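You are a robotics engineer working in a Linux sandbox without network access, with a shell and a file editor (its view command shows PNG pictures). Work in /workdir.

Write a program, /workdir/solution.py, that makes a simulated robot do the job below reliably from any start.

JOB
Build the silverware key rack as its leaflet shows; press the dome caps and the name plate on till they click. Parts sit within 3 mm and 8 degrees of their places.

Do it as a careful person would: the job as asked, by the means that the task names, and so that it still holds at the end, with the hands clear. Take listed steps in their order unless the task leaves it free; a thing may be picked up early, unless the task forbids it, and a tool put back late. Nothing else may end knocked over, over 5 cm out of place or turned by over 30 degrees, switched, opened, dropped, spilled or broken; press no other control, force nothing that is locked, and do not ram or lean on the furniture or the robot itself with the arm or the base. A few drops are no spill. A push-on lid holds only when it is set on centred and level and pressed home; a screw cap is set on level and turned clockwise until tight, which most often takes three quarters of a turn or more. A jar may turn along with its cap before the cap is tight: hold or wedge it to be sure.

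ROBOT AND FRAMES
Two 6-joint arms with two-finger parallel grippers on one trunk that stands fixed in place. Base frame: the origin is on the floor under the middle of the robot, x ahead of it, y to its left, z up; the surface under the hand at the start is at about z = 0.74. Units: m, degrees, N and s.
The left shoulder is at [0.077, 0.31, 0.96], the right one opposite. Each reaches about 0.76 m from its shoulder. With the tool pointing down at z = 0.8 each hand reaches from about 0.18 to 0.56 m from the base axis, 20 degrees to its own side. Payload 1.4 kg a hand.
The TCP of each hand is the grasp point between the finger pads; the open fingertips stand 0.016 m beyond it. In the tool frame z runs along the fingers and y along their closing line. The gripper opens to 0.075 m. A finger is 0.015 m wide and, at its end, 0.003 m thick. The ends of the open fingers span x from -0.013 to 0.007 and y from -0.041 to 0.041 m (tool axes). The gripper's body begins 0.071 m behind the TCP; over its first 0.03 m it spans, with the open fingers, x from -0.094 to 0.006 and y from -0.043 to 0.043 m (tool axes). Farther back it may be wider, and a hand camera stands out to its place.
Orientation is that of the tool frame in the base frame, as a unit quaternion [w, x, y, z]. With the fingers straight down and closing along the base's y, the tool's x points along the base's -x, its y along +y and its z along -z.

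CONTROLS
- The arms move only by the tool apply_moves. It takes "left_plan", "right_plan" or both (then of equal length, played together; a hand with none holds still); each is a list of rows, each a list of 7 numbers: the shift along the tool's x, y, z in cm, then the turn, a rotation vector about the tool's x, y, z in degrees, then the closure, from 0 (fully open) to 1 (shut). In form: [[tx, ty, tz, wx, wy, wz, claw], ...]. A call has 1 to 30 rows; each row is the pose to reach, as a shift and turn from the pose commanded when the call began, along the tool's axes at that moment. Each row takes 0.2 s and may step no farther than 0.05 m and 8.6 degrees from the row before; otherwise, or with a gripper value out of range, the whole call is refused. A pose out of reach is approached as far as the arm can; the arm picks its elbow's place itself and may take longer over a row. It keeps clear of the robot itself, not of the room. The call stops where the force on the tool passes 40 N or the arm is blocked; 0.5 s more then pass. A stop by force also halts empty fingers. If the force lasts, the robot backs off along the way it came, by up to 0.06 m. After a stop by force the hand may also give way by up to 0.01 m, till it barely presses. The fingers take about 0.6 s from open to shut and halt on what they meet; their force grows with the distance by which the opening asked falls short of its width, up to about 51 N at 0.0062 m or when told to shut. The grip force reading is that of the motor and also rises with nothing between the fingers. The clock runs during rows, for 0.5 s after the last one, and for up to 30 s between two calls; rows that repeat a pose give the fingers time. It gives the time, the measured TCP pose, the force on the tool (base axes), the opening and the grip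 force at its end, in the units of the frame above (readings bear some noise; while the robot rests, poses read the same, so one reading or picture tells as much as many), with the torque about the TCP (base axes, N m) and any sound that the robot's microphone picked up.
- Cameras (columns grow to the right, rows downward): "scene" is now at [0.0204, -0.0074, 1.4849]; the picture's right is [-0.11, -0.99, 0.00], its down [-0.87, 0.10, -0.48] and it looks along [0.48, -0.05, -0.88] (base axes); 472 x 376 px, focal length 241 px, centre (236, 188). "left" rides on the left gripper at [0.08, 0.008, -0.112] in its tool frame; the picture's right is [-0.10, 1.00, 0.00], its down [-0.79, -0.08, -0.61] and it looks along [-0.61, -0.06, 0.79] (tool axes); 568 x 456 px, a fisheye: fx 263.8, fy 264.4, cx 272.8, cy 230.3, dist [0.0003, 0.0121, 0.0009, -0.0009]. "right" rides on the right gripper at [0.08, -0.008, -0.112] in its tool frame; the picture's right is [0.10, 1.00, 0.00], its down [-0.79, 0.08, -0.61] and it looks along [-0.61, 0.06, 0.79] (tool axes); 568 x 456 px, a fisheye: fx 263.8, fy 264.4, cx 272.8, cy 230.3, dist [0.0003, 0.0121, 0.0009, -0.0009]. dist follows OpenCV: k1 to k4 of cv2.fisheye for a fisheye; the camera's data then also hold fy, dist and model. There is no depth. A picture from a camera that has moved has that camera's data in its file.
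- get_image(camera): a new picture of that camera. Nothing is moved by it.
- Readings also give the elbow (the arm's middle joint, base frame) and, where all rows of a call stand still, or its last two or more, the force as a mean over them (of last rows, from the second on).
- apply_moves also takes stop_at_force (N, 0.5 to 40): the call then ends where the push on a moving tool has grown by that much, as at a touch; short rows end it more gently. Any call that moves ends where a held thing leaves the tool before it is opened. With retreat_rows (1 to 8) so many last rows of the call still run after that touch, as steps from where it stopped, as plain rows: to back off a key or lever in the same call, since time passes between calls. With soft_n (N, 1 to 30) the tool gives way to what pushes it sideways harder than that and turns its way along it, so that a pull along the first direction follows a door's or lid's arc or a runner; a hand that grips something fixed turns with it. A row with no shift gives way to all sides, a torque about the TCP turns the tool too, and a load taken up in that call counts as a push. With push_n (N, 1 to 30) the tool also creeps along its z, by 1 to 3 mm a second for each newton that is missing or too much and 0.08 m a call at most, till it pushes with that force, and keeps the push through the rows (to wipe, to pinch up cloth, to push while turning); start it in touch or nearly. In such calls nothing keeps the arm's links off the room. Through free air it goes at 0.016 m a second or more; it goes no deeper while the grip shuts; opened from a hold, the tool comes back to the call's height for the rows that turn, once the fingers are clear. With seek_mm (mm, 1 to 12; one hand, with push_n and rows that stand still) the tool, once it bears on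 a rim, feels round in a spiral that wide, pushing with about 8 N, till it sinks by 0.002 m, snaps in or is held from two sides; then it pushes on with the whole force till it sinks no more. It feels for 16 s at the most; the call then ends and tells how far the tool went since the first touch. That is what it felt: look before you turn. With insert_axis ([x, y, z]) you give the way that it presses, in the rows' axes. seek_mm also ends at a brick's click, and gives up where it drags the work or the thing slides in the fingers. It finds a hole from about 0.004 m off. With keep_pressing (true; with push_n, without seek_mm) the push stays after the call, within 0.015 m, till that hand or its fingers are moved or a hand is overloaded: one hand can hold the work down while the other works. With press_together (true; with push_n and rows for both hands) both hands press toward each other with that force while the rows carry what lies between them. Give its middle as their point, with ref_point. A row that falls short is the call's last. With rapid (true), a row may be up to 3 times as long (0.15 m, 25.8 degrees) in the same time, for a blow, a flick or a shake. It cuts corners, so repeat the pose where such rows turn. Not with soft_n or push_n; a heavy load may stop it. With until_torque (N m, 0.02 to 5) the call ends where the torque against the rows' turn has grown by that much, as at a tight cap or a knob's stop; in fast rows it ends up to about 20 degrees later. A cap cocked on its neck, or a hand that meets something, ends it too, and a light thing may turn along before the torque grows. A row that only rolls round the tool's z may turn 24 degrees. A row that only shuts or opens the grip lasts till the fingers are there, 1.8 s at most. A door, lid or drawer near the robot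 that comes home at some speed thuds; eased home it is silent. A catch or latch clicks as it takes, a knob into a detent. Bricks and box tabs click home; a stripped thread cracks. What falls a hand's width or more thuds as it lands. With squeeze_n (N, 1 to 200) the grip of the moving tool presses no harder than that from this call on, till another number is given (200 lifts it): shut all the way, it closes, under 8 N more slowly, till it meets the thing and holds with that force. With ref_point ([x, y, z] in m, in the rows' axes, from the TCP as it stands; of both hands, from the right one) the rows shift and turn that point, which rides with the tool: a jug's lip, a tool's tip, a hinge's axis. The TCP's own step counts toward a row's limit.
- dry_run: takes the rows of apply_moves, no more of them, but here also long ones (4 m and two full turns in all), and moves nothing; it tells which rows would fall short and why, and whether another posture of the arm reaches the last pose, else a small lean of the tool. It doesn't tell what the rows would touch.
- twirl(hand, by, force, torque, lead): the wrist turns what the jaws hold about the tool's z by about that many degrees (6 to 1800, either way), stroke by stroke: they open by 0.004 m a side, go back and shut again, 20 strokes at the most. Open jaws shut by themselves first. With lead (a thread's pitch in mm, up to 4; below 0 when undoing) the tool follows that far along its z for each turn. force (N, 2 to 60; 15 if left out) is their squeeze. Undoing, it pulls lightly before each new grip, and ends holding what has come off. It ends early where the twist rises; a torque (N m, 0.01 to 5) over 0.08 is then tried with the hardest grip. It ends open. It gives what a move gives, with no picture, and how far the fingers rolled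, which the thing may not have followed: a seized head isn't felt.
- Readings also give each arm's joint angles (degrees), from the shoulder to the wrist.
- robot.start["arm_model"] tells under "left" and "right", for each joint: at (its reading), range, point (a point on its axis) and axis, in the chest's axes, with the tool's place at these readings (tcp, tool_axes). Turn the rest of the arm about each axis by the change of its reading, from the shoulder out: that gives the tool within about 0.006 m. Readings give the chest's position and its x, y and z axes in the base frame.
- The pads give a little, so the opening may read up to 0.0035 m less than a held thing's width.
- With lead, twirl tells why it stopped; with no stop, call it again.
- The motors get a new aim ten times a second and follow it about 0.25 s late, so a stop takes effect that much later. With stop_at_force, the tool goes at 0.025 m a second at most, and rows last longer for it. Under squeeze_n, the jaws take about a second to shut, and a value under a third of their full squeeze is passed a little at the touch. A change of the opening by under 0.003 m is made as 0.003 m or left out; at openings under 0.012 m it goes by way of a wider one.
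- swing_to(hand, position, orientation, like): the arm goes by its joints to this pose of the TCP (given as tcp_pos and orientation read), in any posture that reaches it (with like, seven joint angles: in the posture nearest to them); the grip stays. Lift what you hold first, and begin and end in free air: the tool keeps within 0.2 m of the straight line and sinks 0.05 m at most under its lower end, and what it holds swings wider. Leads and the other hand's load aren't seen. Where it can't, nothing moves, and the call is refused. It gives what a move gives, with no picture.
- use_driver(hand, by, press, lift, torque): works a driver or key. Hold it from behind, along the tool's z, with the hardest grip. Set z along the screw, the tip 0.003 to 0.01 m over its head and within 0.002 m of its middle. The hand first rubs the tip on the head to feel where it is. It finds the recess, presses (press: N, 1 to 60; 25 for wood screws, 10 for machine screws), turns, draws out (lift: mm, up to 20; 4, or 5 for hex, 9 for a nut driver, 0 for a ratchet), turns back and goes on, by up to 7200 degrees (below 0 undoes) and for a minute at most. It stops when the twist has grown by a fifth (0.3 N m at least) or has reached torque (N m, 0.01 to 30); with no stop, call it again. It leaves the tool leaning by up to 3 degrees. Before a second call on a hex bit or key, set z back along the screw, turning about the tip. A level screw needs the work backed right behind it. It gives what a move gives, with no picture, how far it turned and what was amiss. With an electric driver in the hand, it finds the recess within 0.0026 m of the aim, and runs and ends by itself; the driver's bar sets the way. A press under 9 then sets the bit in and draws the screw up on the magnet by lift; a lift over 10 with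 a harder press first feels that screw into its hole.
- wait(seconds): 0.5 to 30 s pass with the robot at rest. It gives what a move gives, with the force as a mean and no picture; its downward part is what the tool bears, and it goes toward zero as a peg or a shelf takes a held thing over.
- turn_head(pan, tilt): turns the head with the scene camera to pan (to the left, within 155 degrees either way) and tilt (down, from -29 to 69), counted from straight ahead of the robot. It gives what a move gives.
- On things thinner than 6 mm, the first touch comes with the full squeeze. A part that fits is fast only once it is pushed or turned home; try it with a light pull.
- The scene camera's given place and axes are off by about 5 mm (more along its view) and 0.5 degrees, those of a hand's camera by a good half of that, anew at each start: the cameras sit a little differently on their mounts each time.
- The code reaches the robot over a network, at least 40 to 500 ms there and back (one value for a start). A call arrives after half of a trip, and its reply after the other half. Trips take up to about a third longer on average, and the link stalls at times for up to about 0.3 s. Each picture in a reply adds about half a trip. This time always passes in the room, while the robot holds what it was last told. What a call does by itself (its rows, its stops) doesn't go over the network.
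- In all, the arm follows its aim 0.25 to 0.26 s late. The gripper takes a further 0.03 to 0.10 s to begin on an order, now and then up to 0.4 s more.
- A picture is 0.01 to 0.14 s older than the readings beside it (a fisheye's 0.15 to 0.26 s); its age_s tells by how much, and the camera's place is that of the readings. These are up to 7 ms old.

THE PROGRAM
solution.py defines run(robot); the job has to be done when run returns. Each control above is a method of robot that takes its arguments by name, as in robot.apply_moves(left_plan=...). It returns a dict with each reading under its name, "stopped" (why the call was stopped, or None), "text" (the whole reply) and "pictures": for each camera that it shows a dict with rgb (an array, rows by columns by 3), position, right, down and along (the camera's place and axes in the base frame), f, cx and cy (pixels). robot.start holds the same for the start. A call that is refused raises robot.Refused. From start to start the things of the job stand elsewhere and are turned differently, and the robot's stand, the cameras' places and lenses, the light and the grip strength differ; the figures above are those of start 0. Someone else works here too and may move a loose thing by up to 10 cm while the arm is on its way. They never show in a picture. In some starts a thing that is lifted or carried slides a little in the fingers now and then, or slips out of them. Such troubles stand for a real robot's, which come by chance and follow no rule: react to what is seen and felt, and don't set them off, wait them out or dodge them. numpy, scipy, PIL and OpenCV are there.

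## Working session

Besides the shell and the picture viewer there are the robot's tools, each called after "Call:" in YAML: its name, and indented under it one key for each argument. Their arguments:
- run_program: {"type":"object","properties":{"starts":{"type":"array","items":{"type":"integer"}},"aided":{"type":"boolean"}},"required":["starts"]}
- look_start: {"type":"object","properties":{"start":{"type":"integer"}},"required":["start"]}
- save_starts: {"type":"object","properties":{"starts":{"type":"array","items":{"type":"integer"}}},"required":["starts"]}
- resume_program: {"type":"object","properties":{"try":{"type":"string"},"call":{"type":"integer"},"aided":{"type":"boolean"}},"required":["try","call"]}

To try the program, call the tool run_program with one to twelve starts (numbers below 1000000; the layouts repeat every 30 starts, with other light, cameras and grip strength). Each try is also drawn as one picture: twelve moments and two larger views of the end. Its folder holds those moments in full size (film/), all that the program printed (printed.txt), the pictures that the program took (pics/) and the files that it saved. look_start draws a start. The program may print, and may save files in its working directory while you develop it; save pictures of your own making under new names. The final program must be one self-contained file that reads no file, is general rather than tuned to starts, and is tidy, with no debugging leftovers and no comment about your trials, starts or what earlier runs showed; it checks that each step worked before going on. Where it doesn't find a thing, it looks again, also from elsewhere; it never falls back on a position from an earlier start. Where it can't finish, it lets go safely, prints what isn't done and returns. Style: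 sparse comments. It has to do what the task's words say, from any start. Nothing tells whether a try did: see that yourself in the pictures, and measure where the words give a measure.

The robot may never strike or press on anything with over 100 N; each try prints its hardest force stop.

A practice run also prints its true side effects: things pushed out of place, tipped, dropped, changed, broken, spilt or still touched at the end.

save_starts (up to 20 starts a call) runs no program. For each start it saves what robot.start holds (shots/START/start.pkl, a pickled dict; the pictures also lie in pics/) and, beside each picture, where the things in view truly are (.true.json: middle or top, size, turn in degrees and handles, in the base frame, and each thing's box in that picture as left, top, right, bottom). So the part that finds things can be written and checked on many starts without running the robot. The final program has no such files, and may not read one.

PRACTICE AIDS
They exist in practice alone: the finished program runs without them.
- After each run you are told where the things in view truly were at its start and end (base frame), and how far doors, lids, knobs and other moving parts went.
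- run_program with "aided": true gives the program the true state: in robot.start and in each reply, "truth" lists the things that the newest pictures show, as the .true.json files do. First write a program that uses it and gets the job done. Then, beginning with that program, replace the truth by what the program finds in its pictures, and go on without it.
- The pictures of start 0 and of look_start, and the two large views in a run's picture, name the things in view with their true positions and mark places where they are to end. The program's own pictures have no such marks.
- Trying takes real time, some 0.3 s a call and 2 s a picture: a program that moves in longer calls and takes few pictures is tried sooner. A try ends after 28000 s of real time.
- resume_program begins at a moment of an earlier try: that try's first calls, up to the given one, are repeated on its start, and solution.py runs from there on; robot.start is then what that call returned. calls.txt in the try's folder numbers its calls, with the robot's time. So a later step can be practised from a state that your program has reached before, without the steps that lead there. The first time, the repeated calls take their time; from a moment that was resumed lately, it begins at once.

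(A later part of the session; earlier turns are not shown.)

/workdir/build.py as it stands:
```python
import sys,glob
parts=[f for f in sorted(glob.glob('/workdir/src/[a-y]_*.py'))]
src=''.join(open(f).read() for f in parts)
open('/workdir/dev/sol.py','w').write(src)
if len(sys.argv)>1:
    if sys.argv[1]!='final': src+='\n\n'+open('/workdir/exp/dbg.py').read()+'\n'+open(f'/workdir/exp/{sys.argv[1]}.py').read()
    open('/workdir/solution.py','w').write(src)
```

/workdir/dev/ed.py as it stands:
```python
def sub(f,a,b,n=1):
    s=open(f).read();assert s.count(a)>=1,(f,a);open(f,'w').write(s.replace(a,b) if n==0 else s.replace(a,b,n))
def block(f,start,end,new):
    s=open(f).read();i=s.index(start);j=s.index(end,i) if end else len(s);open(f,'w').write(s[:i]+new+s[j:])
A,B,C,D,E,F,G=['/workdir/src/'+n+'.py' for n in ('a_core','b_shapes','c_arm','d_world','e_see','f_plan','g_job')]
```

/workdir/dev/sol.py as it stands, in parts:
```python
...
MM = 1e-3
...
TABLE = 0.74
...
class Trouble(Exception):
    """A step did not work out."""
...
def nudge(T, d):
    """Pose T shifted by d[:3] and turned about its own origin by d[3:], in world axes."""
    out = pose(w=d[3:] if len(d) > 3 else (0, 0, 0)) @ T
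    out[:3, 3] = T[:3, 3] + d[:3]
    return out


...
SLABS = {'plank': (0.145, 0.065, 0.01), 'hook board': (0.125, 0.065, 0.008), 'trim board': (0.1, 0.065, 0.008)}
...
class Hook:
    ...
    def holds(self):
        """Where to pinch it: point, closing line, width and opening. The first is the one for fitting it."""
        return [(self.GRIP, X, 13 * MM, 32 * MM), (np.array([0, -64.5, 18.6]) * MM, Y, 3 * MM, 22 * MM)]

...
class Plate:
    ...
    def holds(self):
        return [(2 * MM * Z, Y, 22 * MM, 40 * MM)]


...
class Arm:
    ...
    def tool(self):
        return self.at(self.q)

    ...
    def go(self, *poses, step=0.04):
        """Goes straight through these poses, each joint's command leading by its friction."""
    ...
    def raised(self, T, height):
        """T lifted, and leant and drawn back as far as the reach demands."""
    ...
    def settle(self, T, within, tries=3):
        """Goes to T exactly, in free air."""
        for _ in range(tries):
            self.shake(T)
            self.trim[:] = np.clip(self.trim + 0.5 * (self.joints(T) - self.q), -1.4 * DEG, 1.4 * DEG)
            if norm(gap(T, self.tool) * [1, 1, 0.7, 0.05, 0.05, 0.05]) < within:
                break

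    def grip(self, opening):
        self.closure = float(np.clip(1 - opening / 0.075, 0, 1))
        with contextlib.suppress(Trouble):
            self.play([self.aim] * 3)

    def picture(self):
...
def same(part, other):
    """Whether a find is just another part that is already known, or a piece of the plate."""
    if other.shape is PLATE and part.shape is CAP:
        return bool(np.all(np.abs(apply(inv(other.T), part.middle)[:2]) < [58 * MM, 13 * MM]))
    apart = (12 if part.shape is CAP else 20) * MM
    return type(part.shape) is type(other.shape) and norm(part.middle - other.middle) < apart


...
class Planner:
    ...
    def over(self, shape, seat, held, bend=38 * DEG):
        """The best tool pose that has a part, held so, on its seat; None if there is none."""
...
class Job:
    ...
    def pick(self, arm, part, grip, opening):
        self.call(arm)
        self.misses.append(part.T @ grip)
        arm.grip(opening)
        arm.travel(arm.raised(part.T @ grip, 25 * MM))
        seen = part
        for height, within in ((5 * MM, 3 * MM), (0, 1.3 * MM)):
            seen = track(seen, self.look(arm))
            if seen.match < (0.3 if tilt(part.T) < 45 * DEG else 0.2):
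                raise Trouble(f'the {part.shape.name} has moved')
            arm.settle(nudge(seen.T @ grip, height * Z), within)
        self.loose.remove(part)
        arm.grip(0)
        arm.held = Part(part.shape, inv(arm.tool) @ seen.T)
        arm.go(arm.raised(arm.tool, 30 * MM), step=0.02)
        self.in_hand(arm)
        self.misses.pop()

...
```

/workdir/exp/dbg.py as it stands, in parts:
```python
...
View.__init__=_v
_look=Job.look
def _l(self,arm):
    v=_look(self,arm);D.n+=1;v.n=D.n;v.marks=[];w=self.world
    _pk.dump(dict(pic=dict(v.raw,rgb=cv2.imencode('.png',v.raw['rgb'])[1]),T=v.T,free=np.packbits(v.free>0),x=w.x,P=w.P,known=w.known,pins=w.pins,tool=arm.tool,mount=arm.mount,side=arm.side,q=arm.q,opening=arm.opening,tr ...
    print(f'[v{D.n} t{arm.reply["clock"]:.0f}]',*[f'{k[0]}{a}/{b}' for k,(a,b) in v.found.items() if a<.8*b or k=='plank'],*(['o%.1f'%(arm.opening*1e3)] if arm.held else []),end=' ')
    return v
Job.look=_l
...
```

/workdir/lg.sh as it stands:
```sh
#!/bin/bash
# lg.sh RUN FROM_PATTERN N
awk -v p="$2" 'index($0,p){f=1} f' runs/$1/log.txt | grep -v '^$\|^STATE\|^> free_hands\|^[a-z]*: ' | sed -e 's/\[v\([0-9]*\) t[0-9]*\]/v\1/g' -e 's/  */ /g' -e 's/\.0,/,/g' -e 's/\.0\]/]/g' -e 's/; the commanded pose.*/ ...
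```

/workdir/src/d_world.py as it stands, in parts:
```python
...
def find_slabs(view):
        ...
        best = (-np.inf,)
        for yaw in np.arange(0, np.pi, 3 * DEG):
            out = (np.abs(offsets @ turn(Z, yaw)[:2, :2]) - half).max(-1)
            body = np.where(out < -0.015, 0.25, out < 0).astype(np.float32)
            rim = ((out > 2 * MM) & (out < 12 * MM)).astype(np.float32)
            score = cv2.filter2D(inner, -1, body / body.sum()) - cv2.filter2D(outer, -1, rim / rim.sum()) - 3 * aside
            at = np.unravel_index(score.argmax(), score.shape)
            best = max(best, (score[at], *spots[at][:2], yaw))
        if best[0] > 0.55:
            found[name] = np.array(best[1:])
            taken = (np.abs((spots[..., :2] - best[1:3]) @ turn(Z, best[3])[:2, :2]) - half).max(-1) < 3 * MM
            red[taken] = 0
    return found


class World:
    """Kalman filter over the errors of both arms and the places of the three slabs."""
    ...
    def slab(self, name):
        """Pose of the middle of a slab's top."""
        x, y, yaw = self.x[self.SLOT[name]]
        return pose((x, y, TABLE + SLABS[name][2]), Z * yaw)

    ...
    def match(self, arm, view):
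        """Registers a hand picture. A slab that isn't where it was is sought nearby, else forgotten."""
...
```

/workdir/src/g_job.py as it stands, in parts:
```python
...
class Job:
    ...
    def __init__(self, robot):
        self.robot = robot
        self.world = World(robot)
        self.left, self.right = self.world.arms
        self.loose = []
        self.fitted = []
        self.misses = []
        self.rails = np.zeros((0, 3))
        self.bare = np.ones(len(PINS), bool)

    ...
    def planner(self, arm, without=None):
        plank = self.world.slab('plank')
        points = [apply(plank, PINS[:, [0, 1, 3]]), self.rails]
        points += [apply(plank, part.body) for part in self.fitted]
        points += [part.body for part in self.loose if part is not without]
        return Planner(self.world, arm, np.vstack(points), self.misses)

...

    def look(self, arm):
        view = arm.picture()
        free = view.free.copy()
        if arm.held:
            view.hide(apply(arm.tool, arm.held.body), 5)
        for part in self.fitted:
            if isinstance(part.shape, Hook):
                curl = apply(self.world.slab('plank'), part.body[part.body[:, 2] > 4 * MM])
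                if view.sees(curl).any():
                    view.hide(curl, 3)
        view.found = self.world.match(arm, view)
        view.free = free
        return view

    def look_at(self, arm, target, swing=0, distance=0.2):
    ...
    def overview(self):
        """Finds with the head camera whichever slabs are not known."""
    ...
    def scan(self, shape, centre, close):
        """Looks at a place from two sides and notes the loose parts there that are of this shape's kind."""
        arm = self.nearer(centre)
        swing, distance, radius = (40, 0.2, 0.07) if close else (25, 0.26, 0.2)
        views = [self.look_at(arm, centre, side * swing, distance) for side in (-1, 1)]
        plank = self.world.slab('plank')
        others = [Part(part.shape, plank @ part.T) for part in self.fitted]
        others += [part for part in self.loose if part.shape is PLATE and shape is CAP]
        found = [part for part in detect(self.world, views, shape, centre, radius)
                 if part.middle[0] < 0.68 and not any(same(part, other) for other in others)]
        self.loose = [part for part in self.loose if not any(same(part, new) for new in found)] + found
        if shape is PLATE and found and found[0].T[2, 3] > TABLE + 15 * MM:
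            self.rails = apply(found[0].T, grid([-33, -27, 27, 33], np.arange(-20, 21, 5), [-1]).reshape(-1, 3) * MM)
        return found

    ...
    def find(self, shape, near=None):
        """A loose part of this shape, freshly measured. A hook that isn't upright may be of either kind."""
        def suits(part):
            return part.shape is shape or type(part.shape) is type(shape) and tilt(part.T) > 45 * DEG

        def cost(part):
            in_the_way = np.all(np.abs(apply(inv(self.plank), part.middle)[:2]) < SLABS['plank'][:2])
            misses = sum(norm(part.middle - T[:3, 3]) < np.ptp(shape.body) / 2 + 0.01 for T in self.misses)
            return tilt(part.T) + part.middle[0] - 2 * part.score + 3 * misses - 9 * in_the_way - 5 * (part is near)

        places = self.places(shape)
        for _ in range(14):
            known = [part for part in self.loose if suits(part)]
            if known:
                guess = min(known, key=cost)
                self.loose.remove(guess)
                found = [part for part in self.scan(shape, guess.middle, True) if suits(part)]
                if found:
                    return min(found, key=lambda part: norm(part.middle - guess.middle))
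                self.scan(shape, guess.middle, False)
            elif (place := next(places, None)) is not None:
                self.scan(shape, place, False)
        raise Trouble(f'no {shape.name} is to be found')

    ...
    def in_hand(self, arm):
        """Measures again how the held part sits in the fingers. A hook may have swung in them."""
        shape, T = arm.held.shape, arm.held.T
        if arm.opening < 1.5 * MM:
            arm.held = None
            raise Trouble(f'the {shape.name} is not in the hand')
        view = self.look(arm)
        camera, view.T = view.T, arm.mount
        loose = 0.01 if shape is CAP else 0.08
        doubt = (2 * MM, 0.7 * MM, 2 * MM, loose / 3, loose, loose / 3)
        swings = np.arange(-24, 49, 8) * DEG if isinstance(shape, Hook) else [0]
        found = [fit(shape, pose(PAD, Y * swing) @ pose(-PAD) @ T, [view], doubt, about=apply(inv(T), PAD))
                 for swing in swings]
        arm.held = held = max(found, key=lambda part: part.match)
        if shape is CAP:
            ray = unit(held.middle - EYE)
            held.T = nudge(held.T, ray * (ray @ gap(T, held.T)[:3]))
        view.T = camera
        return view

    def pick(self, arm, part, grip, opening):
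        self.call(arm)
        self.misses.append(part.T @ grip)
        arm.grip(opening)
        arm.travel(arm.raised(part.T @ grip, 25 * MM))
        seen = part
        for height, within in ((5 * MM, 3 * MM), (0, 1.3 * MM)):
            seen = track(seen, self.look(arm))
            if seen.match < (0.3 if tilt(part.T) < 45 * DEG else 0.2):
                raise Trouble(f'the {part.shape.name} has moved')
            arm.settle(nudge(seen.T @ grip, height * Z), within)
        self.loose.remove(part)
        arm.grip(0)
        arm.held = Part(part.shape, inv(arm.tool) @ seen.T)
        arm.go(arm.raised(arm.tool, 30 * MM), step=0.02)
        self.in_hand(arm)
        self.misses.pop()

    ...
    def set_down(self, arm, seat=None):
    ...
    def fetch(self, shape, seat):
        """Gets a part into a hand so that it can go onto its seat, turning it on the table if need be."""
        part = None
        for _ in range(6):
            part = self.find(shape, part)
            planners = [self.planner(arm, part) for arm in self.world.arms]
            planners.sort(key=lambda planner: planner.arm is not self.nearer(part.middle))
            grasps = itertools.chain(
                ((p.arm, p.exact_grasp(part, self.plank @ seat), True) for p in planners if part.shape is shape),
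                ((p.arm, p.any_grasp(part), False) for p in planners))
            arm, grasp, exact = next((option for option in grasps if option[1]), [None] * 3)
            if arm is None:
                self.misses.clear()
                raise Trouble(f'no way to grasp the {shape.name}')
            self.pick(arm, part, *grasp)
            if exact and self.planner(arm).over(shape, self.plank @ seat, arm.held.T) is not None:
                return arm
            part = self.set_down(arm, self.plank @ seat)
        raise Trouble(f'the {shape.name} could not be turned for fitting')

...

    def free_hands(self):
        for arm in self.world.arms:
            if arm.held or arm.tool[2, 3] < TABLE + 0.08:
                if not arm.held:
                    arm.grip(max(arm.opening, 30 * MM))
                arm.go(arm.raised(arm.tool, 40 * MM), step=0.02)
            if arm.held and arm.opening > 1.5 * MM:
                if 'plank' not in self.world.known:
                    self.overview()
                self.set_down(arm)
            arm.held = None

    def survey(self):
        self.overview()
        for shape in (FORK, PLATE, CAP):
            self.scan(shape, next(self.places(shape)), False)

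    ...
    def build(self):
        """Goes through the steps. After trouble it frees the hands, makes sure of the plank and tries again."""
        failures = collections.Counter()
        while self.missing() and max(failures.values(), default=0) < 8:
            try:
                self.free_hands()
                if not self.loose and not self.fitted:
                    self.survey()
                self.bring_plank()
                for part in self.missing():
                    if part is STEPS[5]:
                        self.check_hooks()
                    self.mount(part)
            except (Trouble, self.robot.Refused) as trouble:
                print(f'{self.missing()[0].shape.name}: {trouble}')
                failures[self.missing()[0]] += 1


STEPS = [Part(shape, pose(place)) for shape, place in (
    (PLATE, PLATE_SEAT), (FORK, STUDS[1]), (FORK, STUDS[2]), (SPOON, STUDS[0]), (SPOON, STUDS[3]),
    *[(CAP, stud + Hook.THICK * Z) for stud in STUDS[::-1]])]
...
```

```bash
cd /workdir/dev; cat > e4.py <<'E'
from ed import *
sub(D,"if best[0] > 0.55:","if best[0] > 0.75:")
sub(G,'''        self.misses = []
''','''        self.misses = []
        self.unsure = []
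''')
sub(G,'''        view.found = self.world.match(arm, view)
        view.free = free
        return view
''','''        before = {name: self.world.slab(name) for name in self.world.known}
        self.world.match(arm, view)
        for part in self.loose:
            name = min(before, key=lambda name: norm(before[name][:3, 3] - part.middle), default=None)
            if name in self.world.known:
                part.T = self.world.slab(name) @ inv(before[name]) @ part.T
        view.free = free
        return view
''')
sub(G,'''    def look(self, arm):
''','''    def look(self, arm):
        """A registered picture. The loose parts follow the corrections of the slabs next to them."""
''')
sub(G,'''        self.loose = [part for part in self.loose if not any(same(part, new) for new in found)] + found
''','''        stale = [part for part in self.loose if any(same(part, new) for new in found)
                 or close and type(part.shape) is type(shape) and norm(part.middle - centre) < 0.05]
        self.loose = [part for part in self.loose if part not in stale] + found
''')
sub(G,'''        places = self.places(shape)
        for _ in range(14):
''','''        while self.unsure:
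            self.scan(shape, self.unsure.pop(), False)
        places = self.places(shape)
        for _ in range(14):
''')
sub(G,'''                self.loose.remove(guess)
''','')
sub(G,'''            arm.held = None
            raise Trouble(f'the {shape.name} is not in the hand')''','''            raise Trouble(f'the {shape.name} is not in the hand')''')
sub(G,'''            if exact and self.planner(arm).over(shape, self.plank @ seat, arm.held.T) is not None:
                return arm
''','''            if exact and arm.opening > shape.holds()[0][2] - 3.5 * MM:
                if self.planner(arm).over(shape, self.plank @ seat, arm.held.T) is not None:
                    return arm
''')
block(G,'''    def free_hands(self):''','''    def survey''','''    def free_hands(self):
        """Lifts the hands after trouble, sets down what they hold and notes where a part may have gone astray."""
        for arm in self.world.arms:
            if arm.held or arm.tool[2, 3] < TABLE + 0.08:
                if not arm.held:
                    arm.grip(max(arm.opening, 30 * MM))
                self.unsure.append(np.r_[arm.tool[:2, 3], TABLE])
                arm.go(arm.raised(arm.tool, 40 * MM), step=0.02)
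            if arm.held and arm.opening > 1.5 * MM:
                if 'plank' not in self.world.known:
                    self.overview()
                self.set_down(arm)
            arm.held = None

''')
sub(G,'''                raise Trouble(f'the {part.shape.name} has moved')''','''                self.unsure.append(part.middle)
                raise Trouble(f'the {part.shape.name} has moved')''')
sub(G,'''                    if part is STEPS[5]:
''','''                    if len(self.world.known) < len(SLABS):
                        self.overview()
                    if part is STEPS[5]:
''')
E
python3 e4.py; cd ..; python3 - <<'E'
s=open('exp/dbg.py').read()
s=s.replace("_look=Job.look\n","_look=Job.look\n_match=World.match\ndef _ma(self,arm,view):\n    view.found=_match(self,arm,view);return view.found\nWorld.match=_ma\n")
open('exp/dbg.py','w').write(s)
E
grep -n "unsure" src/g_job.py
```

```text
15:        self.unsure = []
115:        while self.unsure:
116:            self.scan(shape, self.unsure.pop(), False)
215:                self.unsure.append(part.middle)
380:                self.unsure.append(np.r_[arm.tool[:2, 3], TABLE])
```

```bash
cd /workdir; for r in 029_start78 029_start66 029_start80; do echo "#### $r"; ./lg.sh $r "> overview" 900 210 | grep -B4 -A3 "TROUBLE" | grep -v "^ TRUE" | head -42; done
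```

```text
#### 029_start78
v3 p111/111 v4 p50/51 detect [('plate', [540, -250, 763], 0, 0.71)]
v5 p104/104 v6 p52/52 detect [('cap', [497, -277, 757], 0, 0.78), ('cap', [429, -355, 749], 0, 0.63), ('cap', [582, -317, 749], 0, 0.56), ('cap', [580, -163, 752], 29, 0.54), ('cap', [545, -202, 761], 31, 0.45)
v7 p204/204 > drag_plank
v8 p111/111 t3/5 settle [ 2.4 -0.3 4. ] v9 p101/101 settle [-0.3 0.2 1.4] STOPPED apply_moves stopped in row 14 (left hand): the held thing left the tool
 TROUBLE stopped in row 14 (left hand): the held thing left the tool
v10 > overview
v11 p164/164 > drag_plank
v12 p100/100 settle [-0.7 0.2 -3.2] v13 p98/98 settle [-1.3 0.2 -1.5] v14 p158/159 t13/24 > drag_plank
v15 p101/102 settle [ 0.6 -0.5 2.1] v16 p84/84 settle [ 0.3 -0.3 0.8] 
 TROUBLE a pose was out of reach
v17 p165/165 
=== MOUNT plate [ 0. 46. 0.7]
v18 v19 p52/52 detect [('plate', [540, -249, 763], 0, 0.78)]
#### 029_start66
> pick left
v28 settle [1.4 0.2 1.3] v29 settle [-0.5 0.1 -0.4] v30 o12.6 held pad [ 0.2 -58.5 32.9] up [-0.6 -0.2] m 0.46
> set_down left
 STOPPED apply_moves stopped in row 5 (left hand): the held thing left the tool
 TROUBLE stopped in row 5 (left hand): the held thing left the tool
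v31 p161/161 
=== MOUNT fork [-35. -6. 0.]
v32 p32/32 v33 detect [('fork', [493, 415, 757], 0, 0.63), ('spoon', [505, 299, 758], 0, 0.62), ('fork', [518, 358, 756], 0, 0.57)]
--
=== MOUNT cap [-105. -6. 2.3]
v148 v149 detect [('cap', [594, -348, 747], 148, 0.79)]
> pick right
v150 settle [-0.8 0. 0.5] v151 settle [3.7 1.1 3.6] 
 TROUBLE the cap is not in the hand
#### 029_start80
v78 p37/37 v79 detect [('fork', [673, 203, 755], 42, 0.44), ('fork', [659, 161, 760], 42, 0.44), ('fork', [675, 231, 757], 43, 0.44)]
v80 p13/15 v81 detect [('spoon', [505, 401, 752], 5, 0.47)]
> pick left
v82 settle [-0.8 0. -1.8] v83 settle [-0.9 -0.6 -0.4] STOPPED apply_moves stopped in row 4 (left hand): the held thing left the tool
 TROUBLE stopped in row 4 (left hand): the held thing left the tool
v84 p149/149 
=== MOUNT spoon [-105. -6. 0.]
v85 p96/96 v86 p63/63 detect [('spoon', [510, 341, 750], 0, 0.45)]
--
v140 p47/52 v141 detect [('spoon', [505, 345, 752], 5, 0.6), ('spoon', [323, 61, 766], 16, 0.44)]
v142 p41/42 v143 detect [('spoon', [503, 340, 753], 7, 0.41)]
> pick left
v144 p6/8 settle [1.1 0.3 0.2] v145 
 TROUBLE the spoon has moved
v146 p144/144 
=== MOUNT spoon [105. -6. 0.]
--
=== MOUNT cap [-35. -6. 2.3]
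v209 v210 p74/94 detect [('cap', [510, -106, 757], 0, 0.74), ('cap', [588, -167, 749], 0, 0.68)]
> pick right
v211 
 TROUBLE the cap has moved
v212 p130/130 
```

```bash
cd /workdir/dev; python3 - <<'E'
from ed import *
sub(G,'''        for height, within in ((5 * MM, 3 * MM), (0, 1.3 * MM)):
            seen''','''        for height, within, tries in ((5 * MM, 3 * MM, 3), (0, 1.5 * MM, 6)):
            seen''')
sub(G,"arm.settle(nudge(seen.T @ grip, height * Z), within)","arm.settle(nudge(seen.T @ grip, height * Z), within, tries)")
E
cd ..; python3 build.py full; python3 -m pyflakes dev/sol.py 2>/dev/null; python3 -c "import ast;ast.parse(open('solution.py').read())"
```

```text
(no output)
```

Call:
run_program:
  starts: [98,109,90,92,93,95,99,101,102,103,104,105]
  aided: true

```text
start 98: the program ran to its end; ended at 1012 s after 509 calls; force stops 0; side effects: none; picture: runs/032_start98/film.png
truly, at the start (base frame, m): key rack plank middle [0.478, 0.098, 0.749], turned -12.0 degrees; spoon hook middle [0.513, 0.353, 0.769], turned -85.0 degrees; fork hook middle [0.505, 0.472, 0.769], turned -85.0 degrees; fork hook middle [0.531, 0.527, 0.764], turned 102.0 degrees; spoon hook middle [0.519, 0.293, 0.769], turned -85.0 degrees; dome cap middle [0.528, -0.075, 0.747], turned 45.0 degrees; dome cap middle [0.481, -0.251, 0.755], turned -108.0 degrees; dome cap middle [0.509, -0.312, 0.747], turned 106.0 degrees; dome cap middle [0.435, -0.109, 0.751], turned -35.0 degrees; name plate middle [0.545, -0.2, 0.762], turned -90.0 degrees; hook board middle [0.514, 0.383, 0.744], turned -85.0 degrees; trim board middle [0.51, -0.2, 0.75], turned -90.0 degrees
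truly, at the end (base frame, m): key rack plank middle [0.303, 0.024, 0.749], turned 84.0 degrees; spoon hook middle [0.34, 0.126, 0.772], turned 84.0 degrees; fork hook middle [0.322, -0.012, 0.772], turned 84.0 degrees; fork hook middle [0.33, 0.058, 0.772], turned 84.0 degrees; spoon hook middle [0.319, -0.082, 0.772], turned 84.0 degrees; dome cap middle [0.298, -0.081, 0.76], turned -103.0 degrees; dome cap middle [0.321, 0.128, 0.76], turned -173.0 degrees; dome cap middle [0.313, 0.059, 0.76], turned 157.0 degrees; dome cap middle [0.306, -0.011, 0.76], turned 13.0 degrees; name plate middle [0.258, 0.029, 0.753], turned 84.0 degrees; hook board middle [0.514, 0.383, 0.744], turned -85.0 degrees; trim board middle [0.51, -0.2, 0.75], turned -90.0 degrees
fitted 9 views 171 picks 17 snaps 5 real 1222s cpu 74

start 109: the program ran to its end; ended at 1346 s after 596 calls; force stops 0; side effects: none; picture: runs/032_start109/film.png
truly, at the start (base frame, m): key rack plank middle [0.466, -0.064, 0.749], turned 178.0 degrees; spoon hook middle [0.51, 0.218, 0.769], turned -88.0 degrees; fork hook middle [0.442, 0.37, 0.77], turned -104.0 degrees; fork hook middle [0.612, 0.3, 0.752], turned 85.0 degrees; spoon hook middle [0.512, 0.159, 0.769], turned -88.0 degrees; dome cap middle [0.499, -0.461, 0.747], turned 29.0 degrees; dome cap middle [0.492, -0.292, 0.755], turned 56.0 degrees; dome cap middle [0.478, -0.374, 0.755], turned -90.0 degrees; dome cap middle [0.586, -0.416, 0.747], turned 1.0 degrees; name plate middle [0.545, -0.35, 0.762], turned -90.0 degrees; trim board middle [0.51, -0.35, 0.75], turned -90.0 degrees; hook board middle [0.512, 0.249, 0.744], turned -88.0 degrees
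truly, at the end (base frame, m): key rack plank middle [0.277, 0.023, 0.749], turned 95.0 degrees; spoon hook middle [0.292, 0.13, 0.772], turned 95.0 degrees; fork hook middle [0.302, -0.009, 0.772], turned 95.0 degrees; fork hook middle [0.296, 0.06, 0.772], turned 95.0 degrees; spoon hook middle [0.312, -0.079, 0.772], turned 95.0 degrees; dome cap middle [0.287, -0.011, 0.76], turned 176.0 degrees; dome cap middle [0.28, 0.059, 0.76], turned 149.0 degrees; dome cap middle [0.274, 0.129, 0.76], turned -132.0 degrees; dome cap middle [0.293, -0.081, 0.76], turned 68.0 degrees; name plate middle [0.232, 0.019, 0.753], turned 95.0 degrees; trim board middle [0.509, -0.35, 0.75], turned -90.0 degrees; hook board middle [0.512, 0.249, 0.744], turned -88.0 degrees
fitted 9 views 191 picks 17 snaps 5 real 1530s cpu 98
TROUBLE a place is out of reach; TROUBLE no way up from a place

start 90: the program ran to its end; ended at 1165 s after 558 calls; force stops 0; side effects: none; picture: runs/032_start90/film.png
truly, at the start (base frame, m): key rack plank middle [0.527, -0.075, 0.749], turned -90.0 degrees; spoon hook middle [0.539, 0.217, 0.769], turned -92.0 degrees; fork hook middle [0.536, 0.371, 0.769], turned 104.0 degrees; fork hook middle [0.545, 0.277, 0.769], turned -92.0 degrees; spoon hook middle [0.537, 0.157, 0.769], turned -92.0 degrees; dome cap middle [0.438, -0.457, 0.75], turned -162.0 degrees; dome cap middle [0.524, -0.255, 0.755], turned 72.0 degrees; dome cap middle [0.432, -0.364, 0.747], turned -75.0 degrees; dome cap middle [0.505, -0.322, 0.755], turned -134.0 degrees; name plate middle [0.545, -0.35, 0.762], turned -90.0 degrees; trim board middle [0.51, -0.35, 0.75], turned -90.0 degrees; hook board middle [0.544, 0.247, 0.744],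 turned -92.0 degrees
truly, at the end (base frame, m): key rack plank middle [0.29, 0.016, 0.749], turned 93.0 degrees; spoon hook middle [0.32, -0.087, 0.772], turned 93.0 degrees; fork hook middle [0.314, -0.018, 0.772], turned 93.0 degrees; fork hook middle [0.31, 0.053, 0.772], turned 93.0 degrees; spoon hook middle [0.309, 0.122, 0.772], turned 93.0 degrees; dome cap middle [0.301, -0.088, 0.76], turned -106.0 degrees; dome cap middle [0.298, -0.018, 0.76], turned 121.0 degrees; dome cap middle [0.294, 0.052, 0.76], turned -73.0 degrees; dome cap middle [0.291, 0.121, 0.76], turned -177.0 degrees; name plate middle [0.244, 0.014, 0.753], turned 93.0 degrees; trim board middle [0.51, -0.349, 0.75], turned -90.0 degrees; hook board middle [0.544, 0.247, 0.744], turned -92.0 degrees
fitted 9 views 171 picks 14 snaps 5 real 1330s cpu 76
e held thing left the tool; the commanded pose is now the measured one; e held thing left the tool; the commanded pose is now the measured one; e held thing left the tool; the commanded pose is now the measured one

start 92: the program ran to its end; ended at 1332 s after 591 calls; force stops 1, the hardest at 40 N; side effects: none; picture: runs/032_start92/film.png
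truly, at the start (base frame, m): key rack plank middle [0.477, -0.074, 0.749], turned -90.0 degrees; spoon hook middle [0.509, 0.214, 0.769], turned -94.0 degrees; fork hook middle [0.583, 0.359, 0.769], turned -21.0 degrees; fork hook middle [0.517, 0.274, 0.769], turned -94.0 degrees; spoon hook middle [0.505, 0.154, 0.769], turned -94.0 degrees; dome cap middle [0.481, -0.256, 0.755], turned -171.0 degrees; dome cap middle [0.569, -0.241, 0.751], turned -177.0 degrees; dome cap middle [0.446, -0.386, 0.755], turned 31.0 degrees; dome cap middle [0.587, -0.347, 0.747], turned 61.0 degrees; name plate middle [0.545, -0.35, 0.762], turned -90.0 degrees; trim board middle [0.51, -0.35, 0.75], turned -90.0 degrees; hook board middle [0.515, 0.244, 0.744], turned -94.0 degrees; key rack leaflet middle [0.766, -0.151, 0.873], turned -99.0 degrees
truly, at the end (base frame, m): key rack plank middle [0.284, 0.019, 0.749], turned 93.0 degrees; spoon hook middle [0.305, 0.125, 0.772], turned 93.0 degrees; fork hook middle [0.309, -0.015, 0.772], turned 95.0 degrees; fork hook middle [0.304, 0.055, 0.772], turned 93.0 degrees; spoon hook middle [0.316, -0.085, 0.772], turned 93.0 degrees; dome cap middle [0.284, 0.124, 0.76], turned 158.0 degrees; dome cap middle [0.296, -0.086, 0.76], turned -177.0 degrees; dome cap middle [0.288, 0.054, 0.76], turned 28.0 degrees; dome cap middle [0.292, -0.016, 0.76], turned 115.0 degrees; name plate middle [0.238, 0.016, 0.753], turned 93.0 degrees; trim board middle [0.503, -0.35, 0.75], turned -90.0 degrees; hook board middle [0.515, 0.244, 0.744], turned -94.0 degrees
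fitted 9 views 186 picks 16 snaps 5 real 1512s cpu 79
e held thing left the tool; the commanded pose is now the measured one; TROUBLE a pose was out of reach; s are from after the stop); the commanded pose is now the measured one

start 93: the program ran to its end; ended at 1273 s after 585 calls; force stops 0; side effects: none; picture: runs/032_start93/film.png
truly, at the start (base frame, m): key rack plank middle [0.462, 0.039, 0.749], turned -25.0 degrees; spoon hook middle [0.516, 0.309, 0.769], turned -94.0 degrees; fork hook middle [0.527, 0.428, 0.769], turned -94.0 degrees; fork hook middle [0.523, 0.368, 0.769], turned -94.0 degrees; spoon hook middle [0.513, 0.249, 0.769], turned -94.0 degrees; dome cap middle [0.5, -0.14, 0.751], turned 31.0 degrees; dome cap middle [0.573, -0.154, 0.755], turned 54.0 degrees; dome cap middle [0.435, -0.327, 0.751], turned 1.0 degrees; dome cap middle [0.587, -0.204, 0.747], turned 73.0 degrees; name plate middle [0.545, -0.25, 0.762], turned -90.0 degrees; trim board middle [0.51, -0.25, 0.75], turned -90.0 degrees; hook board middle [0.522, 0.338, 0.744], turned -94.0 degrees
truly, at the end (base frame, m): key rack plank middle [0.294, 0.023, 0.749], turned 80.0 degrees; spoon hook middle [0.337, 0.122, 0.772], turned 80.0 degrees; fork hook middle [0.31, -0.015, 0.772], turned 80.0 degrees; fork hook middle [0.323, 0.053, 0.772], turned 80.0 degrees; spoon hook middle [0.301, -0.084, 0.772], turned 80.0 degrees; dome cap middle [0.294, -0.012, 0.76], turned -60.0 degrees; dome cap middle [0.318, 0.126, 0.76], turned -132.0 degrees; dome cap middle [0.282, -0.081, 0.76], turned 79.0 degrees; dome cap middle [0.306, 0.057, 0.76], turned -152.0 degrees; name plate middle [0.249, 0.031, 0.753], turned 80.0 degrees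; trim board middle [0.51, -0.254, 0.75], turned -90.0 degrees; hook board middle [0.522, 0.338, 0.744], turned -94.0 degrees
fitted 9 views 184 picks 18 snaps 5 real 1470s cpu 88
e held thing left the tool; the commanded pose is now the measured one; e held thing left the tool; the commanded pose is now the measured one; TROUBLE the cap has moved

start 95: the program ran to its end; ended at 1975 s after 873 calls; force stops 0; side effects: none; picture: runs/032_start95/film.png
truly, at the start (base frame, m): key rack plank middle [0.522, 0.042, 0.749], turned -7.0 degrees; spoon hook middle [0.564, 0.277, 0.769], turned -85.0 degrees; fork hook middle [0.557, 0.397, 0.769], turned -85.0 degrees; fork hook middle [0.562, 0.337, 0.769], turned -85.0 degrees; spoon hook middle [0.57, 0.217, 0.769], turned -85.0 degrees; dome cap middle [0.595, -0.189, 0.747], turned -70.0 degrees; dome cap middle [0.539, -0.338, 0.755], turned -42.0 degrees; dome cap middle [0.485, -0.367, 0.747], turned -143.0 degrees; dome cap middle [0.552, -0.425, 0.747], turned -1.0 degrees; name plate middle [0.595, -0.3, 0.762], turned -90.0 degrees; hook board middle [0.565, 0.307, 0.744], turned -85.0 degrees; trim board middle [0.56, -0.3, 0.75], turned -90.0 degrees
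truly, at the end (base frame, m): key rack plank middle [0.291, 0.023, 0.749], turned 88.0 degrees; spoon hook middle [0.312, -0.083, 0.772], turned 88.0 degrees; fork hook middle [0.311, -0.013, 0.772], turned 88.0 degrees; fork hook middle [0.315, 0.057, 0.772], turned 87.0 degrees; spoon hook middle [0.321, 0.127, 0.772], turned 87.0 degrees; dome cap middle [0.684, -0.179, 0.747], turned -71.0 degrees; dome cap middle [0.301, 0.128, 0.76], turned 165.0 degrees; dome cap middle [0.298, 0.058, 0.76], turned -153.0 degrees; dome cap middle [0.296, -0.012, 0.76], turned 39.0 degrees; name plate middle [0.245, 0.025, 0.753], turned 87.0 degrees; trim board middle [0.561, -0.3, 0.75], turned -90.0 degrees; hook board middle [0.565, 0.307, 0.744], turned -85.0 degrees
fitted 8 views 335 picks 17 snaps 4 real 2052s cpu 155
TROUBLE the cap has moved; TROUBLE no cap is to be found; TROUBLE no cap is to be found; TROUBLE no cap is to be found; TROUBLE no cap is to be found; TROUBLE no cap is to be found; TROUBLE no cap is to be found; TROUBLE no cap is to be found

start 99: the program ran to its end; ended at 1257 s after 579 calls; force stops 0; side effects: none; picture: runs/032_start99/film.png
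truly, at the start (base frame, m): key rack plank middle [0.508, 0.057, 0.749], turned 170.0 degrees; spoon hook middle [0.517, 0.38, 0.769], turned -79.0 degrees; fork hook middle [0.498, 0.498, 0.769], turned -79.0 degrees; fork hook middle [0.509, 0.439, 0.769], turned -79.0 degrees; spoon hook middle [0.528, 0.321, 0.769], turned -79.0 degrees; dome cap middle [0.495, -0.239, 0.755], turned -111.0 degrees; dome cap middle [0.588, -0.185, 0.747], turned 126.0 degrees; dome cap middle [0.442, -0.09, 0.75], turned 82.0 degrees; dome cap middle [0.516, -0.089, 0.747], turned -87.0 degrees; name plate middle [0.545, -0.2, 0.762], turned -90.0 degrees; hook board middle [0.515, 0.41, 0.744], turned -79.0 degrees; trim board middle [0.51, -0.2, 0.75], turned -90.0 degrees
truly, at the end (base frame, m): key rack plank middle [0.298, 0.019, 0.749], turned 90.0 degrees; spoon hook middle [0.323, -0.086, 0.772], turned 90.0 degrees; fork hook middle [0.32, -0.016, 0.772], turned 90.0 degrees; fork hook middle [0.319, 0.054, 0.772], turned 91.0 degrees; spoon hook middle [0.322, 0.124, 0.772], turned 90.0 degrees; dome cap middle [0.303, 0.124, 0.76], turned -170.0 degrees; dome cap middle [0.303, 0.054, 0.76], turned 119.0 degrees; dome cap middle [0.304, -0.016, 0.76], turned 58.0 degrees; dome cap middle [0.304, -0.086, 0.76], turned 84.0 degrees; name plate middle [0.252, 0.019, 0.753], turned 90.0 degrees; hook board middle [0.515, 0.41, 0.744], turned -79.0 degrees; trim board middle [0.509, -0.2, 0.75], turned -90.0 degrees
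fitted 9 views 189 picks 17 snaps 5 real 1473s cpu 85
TROUBLE the spoon does not go onto its pins

start 101: the program ran to its end; ended at 1389 s after 648 calls; force stops 0; side effects: none; picture: runs/032_start101/film.png
truly, at the start (base frame, m): key rack plank middle [0.5, -0.125, 0.749], turned -180.0 degrees; spoon hook middle [0.509, 0.177, 0.769], turned -95.0 degrees; fork hook middle [0.597, 0.188, 0.764], turned 4.0 degrees; fork hook middle [0.517, 0.236, 0.769], turned -95.0 degrees; spoon hook middle [0.503, 0.117, 0.769], turned -95.0 degrees; dome cap middle [0.416, -0.432, 0.747], turned 170.0 degrees; dome cap middle [0.585, -0.395, 0.751], turned -47.0 degrees; dome cap middle [0.433, -0.387, 0.747], turned -104.0 degrees; dome cap middle [0.46, -0.255, 0.755], turned 92.0 degrees; name plate middle [0.545, -0.35, 0.762], turned -90.0 degrees; hook board middle [0.515, 0.206, 0.744], turned -95.0 degrees; trim board middle [0.51, -0.35, 0.75], turned -90.0 degrees
truly, at the end (base frame, m): key rack plank middle [0.302, 0.014, 0.749], turned 93.0 degrees; spoon hook middle [0.323, 0.121, 0.772], turned 93.0 degrees; fork hook middle [0.323, 0.05, 0.772], turned 93.0 degrees; fork hook middle [0.326, -0.019, 0.772], turned 93.0 degrees; spoon hook middle [0.333, -0.09, 0.772], turned 93.0 degrees; dome cap middle [0.313, -0.091, 0.76], turned 91.0 degrees; dome cap middle [0.31, -0.021, 0.76], turned 72.0 degrees; dome cap middle [0.304, 0.119, 0.76], turned -152.0 degrees; dome cap middle [0.307, 0.049, 0.76], turned -146.0 degrees; name plate middle [0.257, 0.012, 0.753], turned 93.0 degrees; trim board middle [0.51, -0.35, 0.75], turned -90.0 degrees; hook board middle [0.515, 0.206, 0.744], turned -95.0 degrees
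fitted 9 views 200 picks 22 snaps 5 real 1528s cpu 106
e held thing left the tool; the commanded pose is now the measured one; TROUBLE the plate is not in the hand; TROUBLE a pose was out of reach; TROUBLE a place is out of reach; e held thing left the tool; the commanded pose is now the measured one

start 102: the program ran to its end; ended at 1202 s after 530 calls; force stops 0; side effects: none; picture: runs/032_start102/film.png
truly, at the start (base frame, m): key rack plank middle [0.482, 0.034, 0.749], turned -11.0 degrees; spoon hook middle [0.516, 0.285, 0.769], turned -86.0 degrees; fork hook middle [0.511, 0.405, 0.769], turned -86.0 degrees; fork hook middle [0.515, 0.345, 0.769], turned -86.0 degrees; spoon hook middle [0.52, 0.225, 0.769], turned -86.0 degrees; dome cap middle [0.529, -0.166, 0.755], turned 163.0 degrees; dome cap middle [0.42, -0.175, 0.747], turned -79.0 degrees; dome cap middle [0.489, -0.158, 0.755], turned 125.0 degrees; dome cap middle [0.493, -0.207, 0.755], turned 55.0 degrees; name plate middle [0.545, -0.25, 0.762], turned -90.0 degrees; trim board middle [0.51, -0.25, 0.75], turned -90.0 degrees; hook board middle [0.517, 0.315, 0.744], turned -86.0 degrees
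truly, at the end (base frame, m): key rack plank middle [0.298, 0.021, 0.749], turned 87.0 degrees; spoon hook middle [0.329, 0.124, 0.772], turned 87.0 degrees; fork hook middle [0.32, -0.015, 0.772], turned 87.0 degrees; fork hook middle [0.323, 0.054, 0.772], turned 87.0 degrees; spoon hook middle [0.318, -0.085, 0.772], turned 87.0 degrees; dome cap middle [0.303, -0.014, 0.76], turned -66.0 degrees; dome cap middle [0.299, -0.084, 0.76], turned 3.0 degrees; dome cap middle [0.306, 0.055, 0.76], turned 92.0 degrees; dome cap middle [0.309, 0.125, 0.76], turned -8.0 degrees; name plate middle [0.252, 0.023, 0.753], turned 87.0 degrees; trim board middle [0.51, -0.25, 0.75], turned -90.0 degrees; hook board middle [0.517, 0.315, 0.744], turned -86.0 degrees
fitted 9 views 169 picks 16 snaps 5 real 1344s cpu 74

start 103: the program ran to its end; ended at 1374 s after 566 calls; force stops 0; side effects: none; picture: runs/032_start103/film.png
truly, at the start (base frame, m): key rack plank middle [0.543, 0.035, 0.749], turned 39.0 degrees; spoon hook middle [0.564, 0.329, 0.769], turned -84.0 degrees; fork hook middle [0.497, 0.468, 0.769], turned 111.0 degrees; fork hook middle [0.561, 0.389, 0.769], turned -84.0 degrees; spoon hook middle [0.571, 0.269, 0.769], turned -84.0 degrees; dome cap middle [0.485, -0.361, 0.747], turned -33.0 degrees; dome cap middle [0.538, -0.32, 0.755], turned 79.0 degrees; dome cap middle [0.568, -0.239, 0.755], turned 137.0 degrees; dome cap middle [0.492, -0.282, 0.747], turned -68.0 degrees; name plate middle [0.605, -0.26, 0.762], turned -91.0 degrees; trim board middle [0.57, -0.259, 0.75], turned -91.0 degrees; hook board middle [0.565, 0.359, 0.744], turned -84.0 degrees
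truly, at the end (base frame, m): key rack plank middle [0.302, 0.026, 0.749], turned 89.0 degrees; spoon hook middle [0.326, -0.079, 0.772], turned 89.0 degrees; fork hook middle [0.324, -0.009, 0.772], turned 89.0 degrees; fork hook middle [0.324, 0.06, 0.772], turned 89.0 degrees; spoon hook middle [0.329, 0.131, 0.772], turned 89.0 degrees; dome cap middle [0.308, 0.061, 0.76], turned -34.0 degrees; dome cap middle [0.309, 0.131, 0.76], turned 32.0 degrees; dome cap middle [0.306, -0.079, 0.76], turned -58.0 degrees; dome cap middle [0.307, -0.009, 0.76], turned -18.0 degrees; name plate middle [0.256, 0.027, 0.753], turned 89.0 degrees; trim board middle [0.57, -0.259, 0.75], turned -91.0 degrees; hook board middle [0.565, 0.359, 0.744], turned -84.0 degrees
fitted 9 views 178 picks 17 snaps 5 real 1473s cpu 85
e held thing left the tool; the commanded pose is now the measured one; e held thing left the tool; the commanded pose is now the measured one

start 104: the program ran to its end; ended at 1170 s after 548 calls; force stops 0; side effects: none; picture: runs/032_start104/film.png
truly, at the start (base frame, m): key rack plank middle [0.493, -0.125, 0.749], turned -168.0 degrees; spoon hook middle [0.581, 0.228, 0.769], turned -90.0 degrees; fork hook middle [0.585, 0.348, 0.769], turned -90.0 degrees; fork hook middle [0.584, 0.288, 0.769], turned -90.0 degrees; spoon hook middle [0.581, 0.111, 0.764], turned -86.0 degrees; dome cap middle [0.459, -0.246, 0.747], turned -122.0 degrees; dome cap middle [0.477, -0.314, 0.755], turned 123.0 degrees; dome cap middle [0.508, -0.451, 0.755], turned 105.0 degrees; dome cap middle [0.52, -0.279, 0.755], turned 83.0 degrees; name plate middle [0.556, -0.368, 0.762], turned -94.0 degrees; trim board middle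 [0.521, -0.366, 0.75], turned -94.0 degrees; hook board middle [0.585, 0.258, 0.744], turned -90.0 degrees
truly, at the end (base frame, m): key rack plank middle [0.304, 0.017, 0.749], turned 94.0 degrees; spoon hook middle [0.336, -0.086, 0.772], turned 93.0 degrees; fork hook middle [0.329, -0.017, 0.772], turned 94.0 degrees; fork hook middle [0.324, 0.054, 0.772], turned 93.0 degrees; spoon hook middle [0.323, 0.124, 0.772], turned 94.0 degrees; dome cap middle [0.308, 0.052, 0.76], turned 15.0 degrees; dome cap middle [0.304, 0.122, 0.76], turned 80.0 degrees; dome cap middle [0.312, -0.018, 0.76], turned 164.0 degrees; dome cap middle [0.317, -0.088, 0.76], turned 144.0 degrees; name plate middle [0.258, 0.014, 0.753], turned 94.0 degrees; trim board middle [0.522, -0.365, 0.75], turned -94.0 degrees; hook board middle [0.585, 0.258, 0.744], turned -90.0 degrees
fitted 9 views 170 picks 14 snaps 5 real 1339s cpu 79
TROUBLE a place is out of reach; e held thing left the tool; the commanded pose is now the measured one

start 105: the program ran to its end; ended at 1065 s after 502 calls; force stops 0; side effects: none; picture: runs/032_start105/film.png
truly, at the start (base frame, m): key rack plank middle [0.505, -0.045, 0.749], turned -174.0 degrees; spoon hook middle [0.527, 0.215, 0.769], turned -94.0 degrees; fork hook middle [0.544, 0.367, 0.769], turned -81.0 degrees; fork hook middle [0.534, 0.275, 0.769], turned -94.0 degrees; spoon hook middle [0.523, 0.155, 0.769], turned -94.0 degrees; dome cap middle [0.484, -0.462, 0.747], turned 59.0 degrees; dome cap middle [0.482, -0.261, 0.755], turned -14.0 degrees; dome cap middle [0.432, -0.395, 0.747], turned -37.0 degrees; dome cap middle [0.438, -0.309, 0.751], turned 37.0 degrees; name plate middle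 [0.548, -0.339, 0.762], turned -91.0 degrees; trim board middle [0.513, -0.338, 0.75], turned -91.0 degrees; hook board middle [0.532, 0.245, 0.744], turned -94.0 degrees
truly, at the end (base frame, m): key rack plank middle [0.295, 0.013, 0.749], turned 94.0 degrees; spoon hook middle [0.314, 0.12, 0.772], turned 94.0 degrees; fork hook middle [0.32, -0.02, 0.772], turned 95.0 degrees; fork hook middle [0.315, 0.049, 0.772], turned 94.0 degrees; spoon hook middle [0.328, -0.09, 0.772], turned 94.0 degrees; dome cap middle [0.303, -0.022, 0.76], turned 123.0 degrees; dome cap middle [0.294, 0.118, 0.76], turned -71.0 degrees; dome cap middle [0.298, 0.048, 0.76], turned 88.0 degrees; dome cap middle [0.308, -0.091, 0.76], turned 92.0 degrees; name plate middle [0.249, 0.01, 0.753], turned 94.0 degrees; trim board middle [0.513, -0.339, 0.75], turned -91.0 degrees; hook board middle [0.532, 0.245, 0.744], turned -94.0 degrees
fitted 9 views 164 picks 15 snaps 5 real 1233s cpu 71
```

```bash
cd /workdir; for r in 032_start109 032_start92 032_start104 032_start101; do echo "#### $r"; ./lg.sh $r "> overview" 900 230 | grep -v "^ TRUE" | grep -B4 -A3 "TROUBLE" | head -48; done
```

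```text
#### 032_start109
=== MOUNT fork [35. -6. 0.]
v43 v44 detect [('fork', [617, 275, 753], 84, 0.54)]
> pick left
v45 settle [ 3.5 -0.1 4.6] v46 
 TROUBLE a place is out of reach
v47 p160/162 
=== MOUNT fork [35. -6. 0.]
v48 v49 detect [('spoon', [515, 198, 758], 0, 0.69), ('spoon', [515, 139, 758], 0, 0.66), ('fork', [619, 276, 752], 26, 0.46)]
--
> pick left
v52 settle [-5.4 -0.4 1.6] v53 settle [-2.2 -0.1 2.8] v54 o3.0 held pad [ 4.8 -64.1 18.9] up [-53.7 1.2] m 0.77
> set_down left
v55 o3.0 settle [-2.7 -0.8 -3.9] > let_go left
 TROUBLE no way up from a place
v56 p161/161 
=== MOUNT fork [35. -6. 0.]
v57 p96/96 h67/102 v58 p39/40 detect [('spoon', [334, 300, 758], 90, 0.67), ('spoon', [516, 140, 758], 0, 0.63), ('spoon', [515, 201, 759], 0, 0.61)]
#### 032_start92
v3 p58/58 v4 p106/106 detect [('plate', [544, -352, 763], 0, 0.7)]
v5 p55/56 v6 p107/107 detect [('cap', [480, -258, 757], 0, 0.73), ('cap', [446, -388, 758], 6, 0.68), ('cap', [587, -349, 749], 0, 0.62), ('cap', [569, -241, 752], 29, 0.56), ('cap', [548, -306, 758], 82, 0.5)]
v7 p183/185 > drag_plank
v8 p106/107 settle [-1.2 -1.6 0.9] v9 p83/83 settle [ 1.7 -0.5 1.4] STOPPED apply_moves stopped in row 9 (right hand): the held thing left the tool
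 TROUBLE stopped in row 9 (right hand): the held thing left the tool
v10 > overview
v11 p195/195 > drag_plank
v12 p86/88 settle [-1.9 3.9 -4. ] v13 p70/70 settle [ 0.8 -0.1 1.5] 
 TROUBLE a pose was out of reach
v14 p160/160 
=== MOUNT plate [ 0. 46. 0.7]
v15 v16 p17/18 detect [('plate', [544, -348, 763], 0, 0.79)]
--
> pick right
v169 p22/22 settle [1.3 0.5 2.9] v170 settle [0.4 0.9 0.7] v171 p21/21 o16.5 held pad [-0.5 0.5 9.7] up [-27.6 -0. ] m 0.53
> set_down right
v172 p9/9 o16.5 STOPPED apply_moves stopped in row 8 (right hand): the force on the tool passed its limit at 40 N (the readings are from after the stop)
 TROUBLE stopped in row 8 (right hand): the force on the tool passed its limit at 40 N (the readings are from after the stop)
> set_down right
v173 p15/16 o16.3 settle [-2.5 -0.4 -1.2] > let_go right
v174 p141/141 
#### 032_start104
v3 p81/81 v4 p107/108 detect [('plate', [550, -363, 763], 0, 0.71)]
v5 p72/72 v6 p91/91 detect [('cap', [471, -310, 757], 0, 0.79), ('cap', [503, -448, 757], 0, 0.77), ('cap', [513, -274, 757], 0, 0.75), ('cap', [451, -243, 749], 0, 0.71), ('cap', [556, -318, 758], 83, 0.54)]
v7 p147/148 > drag_plank
v8 p102/102 
 TROUBLE a place is out of reach
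v9 p147/148 > drag_plank
v10 p70/70 settle [ 0.8 -1.4 2.3] v11 p70/70 settle [ 1.1 -1.5 3.8] v12 p167/168 > drag_plank
v13 p98/99 settle [-0.9 0.5 -0.5] v14 p78/79 settle [ 1. -0.1 -1.2] v15 p164/164 
--
> pick left
v67 settle [ -6. 1.6 -10.1] v68 settle [-0.9 -0.4 0.1] v69 o12.5 held pad [ 0.3 -59.6 33.6] up [-1. -0.1] m 0.40
> set_down left
 STOPPED apply_moves stopped in row 5 (left hand): the held thing left the tool
 TROUBLE stopped in row 5 (left hand): the held thing left the tool
v70 p160/160 
=== MOUNT spoon [-105. -6. 0.]
v71 p51/55 v72 detect [('spoon', [566, 110, 752], 15, 0.67), ('fork', [312, 51, 758], 0, 0.64), ('spoon', [484, 219, 755], 7, 0.64)]
#### 032_start101
v5 v6 detect [('cap', [464, -249, 757], 0, 0.74), ('cap', [432, -380, 749], 0, 0.73), ('cap', [414, -426, 745], 177, 0.66), ('cap', [551, -301, 758], 84, 0.51), ('cap', [584, -389, 750], 83, 0.51)]
> overview
v7 p165/165 > drag_plank
v8 p94/94 settle [ 0.5 -0.2 0.7] v9 p74/74 settle [ 0.1 0.7 -0.6] STOPPED apply_moves stopped in row 9 (left hand): the held thing left the tool
 TROUBLE stopped in row 9 (left hand): the held thing left the tool
v10 p169/170 > drag_plank
v11 p63/64 settle [-3. 3. -7.] v12 p60/60 settle [-0.7 1. 1.1] v13 p158/159 > drag_plank
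v14 p93/94 settle [ 0.3 -1.3 -0.4] v15 p74/75 settle [-1.4 0.7 -0.9] v16 p158/158 
=== MOUNT plate [ 0. 46. 0.7]
v17 v18 p17/20 detect [('plate', [542, -348, 763], 0, 0.82)]
> pick right
v19 settle [ 2.9 -1.4 1.5] v20 settle [4.9 0.4 3.6] 
 TROUBLE the plate is not in the hand
v21 p165/165 
=== MOUNT plate [ 0. 46. 0.7]
v22 v23 detect [('plate', [552, -347, 763], 0, 0.8)]
v24 v25 p15/16 detect [('plate', [552, -347, 763], 0, 0.82)]
> pick right
 TROUBLE a pose was out of reach
v26 p165/165 
=== MOUNT plate [ 0. 46. 0.7]
v27 v28 p17/20 detect [('plate', [553, -347, 763], 0, 0.81)]
--
=== MOUNT fork [-35. -6. 0.]
v39 p8/10 v40 detect [('fork', [584, 194, 752], 21, 0.77), ('fork', [511, 239, 757], 0, 0.67)]
> pick left
v41 p40/41 settle [ 1. -0.5 1.2] v42 p33/33 
 TROUBLE a place is out of reach
v43 p166/166 
=== MOUNT fork [-35. -6. 0.]
v44 p25/27 v45 detect [('fork', [586, 195, 751], 18, 0.72), ('spoon', [491, 120, 758], 0, 0.68), ('fork', [512, 239, 756], 0, 0.64), ('spoon', [496, 180, 758], 0, 0.63), ('fork', [780, -31, 755], 28, 0.54)]
--
> pick left
v88 p56/60 settle [ 2.3 -0.3 1. ] v89 p43/43 settle [-0.1 0.3 0.7] v90 p57/59 o12.5 held pad [ -0.3 -57.4 33.2] up [-16.2 0.6] m 0.67
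> thread left
 STOPPED apply_moves stopped in row 5 (left hand): the held thing left the tool
 TROUBLE stopped in row 5 (left hand): the held thing left the tool
v91 p153/153 
=== MOUNT spoon [-105. -6. 0.]
v92 p78/78 v93 p84/84 detect [('fork', [315, 52, 759], 0, 0.68), ('spoon', [307, 217, 750], 0, 0.63), ('spoon', [495, 182, 758], 0, 0.52)]
```

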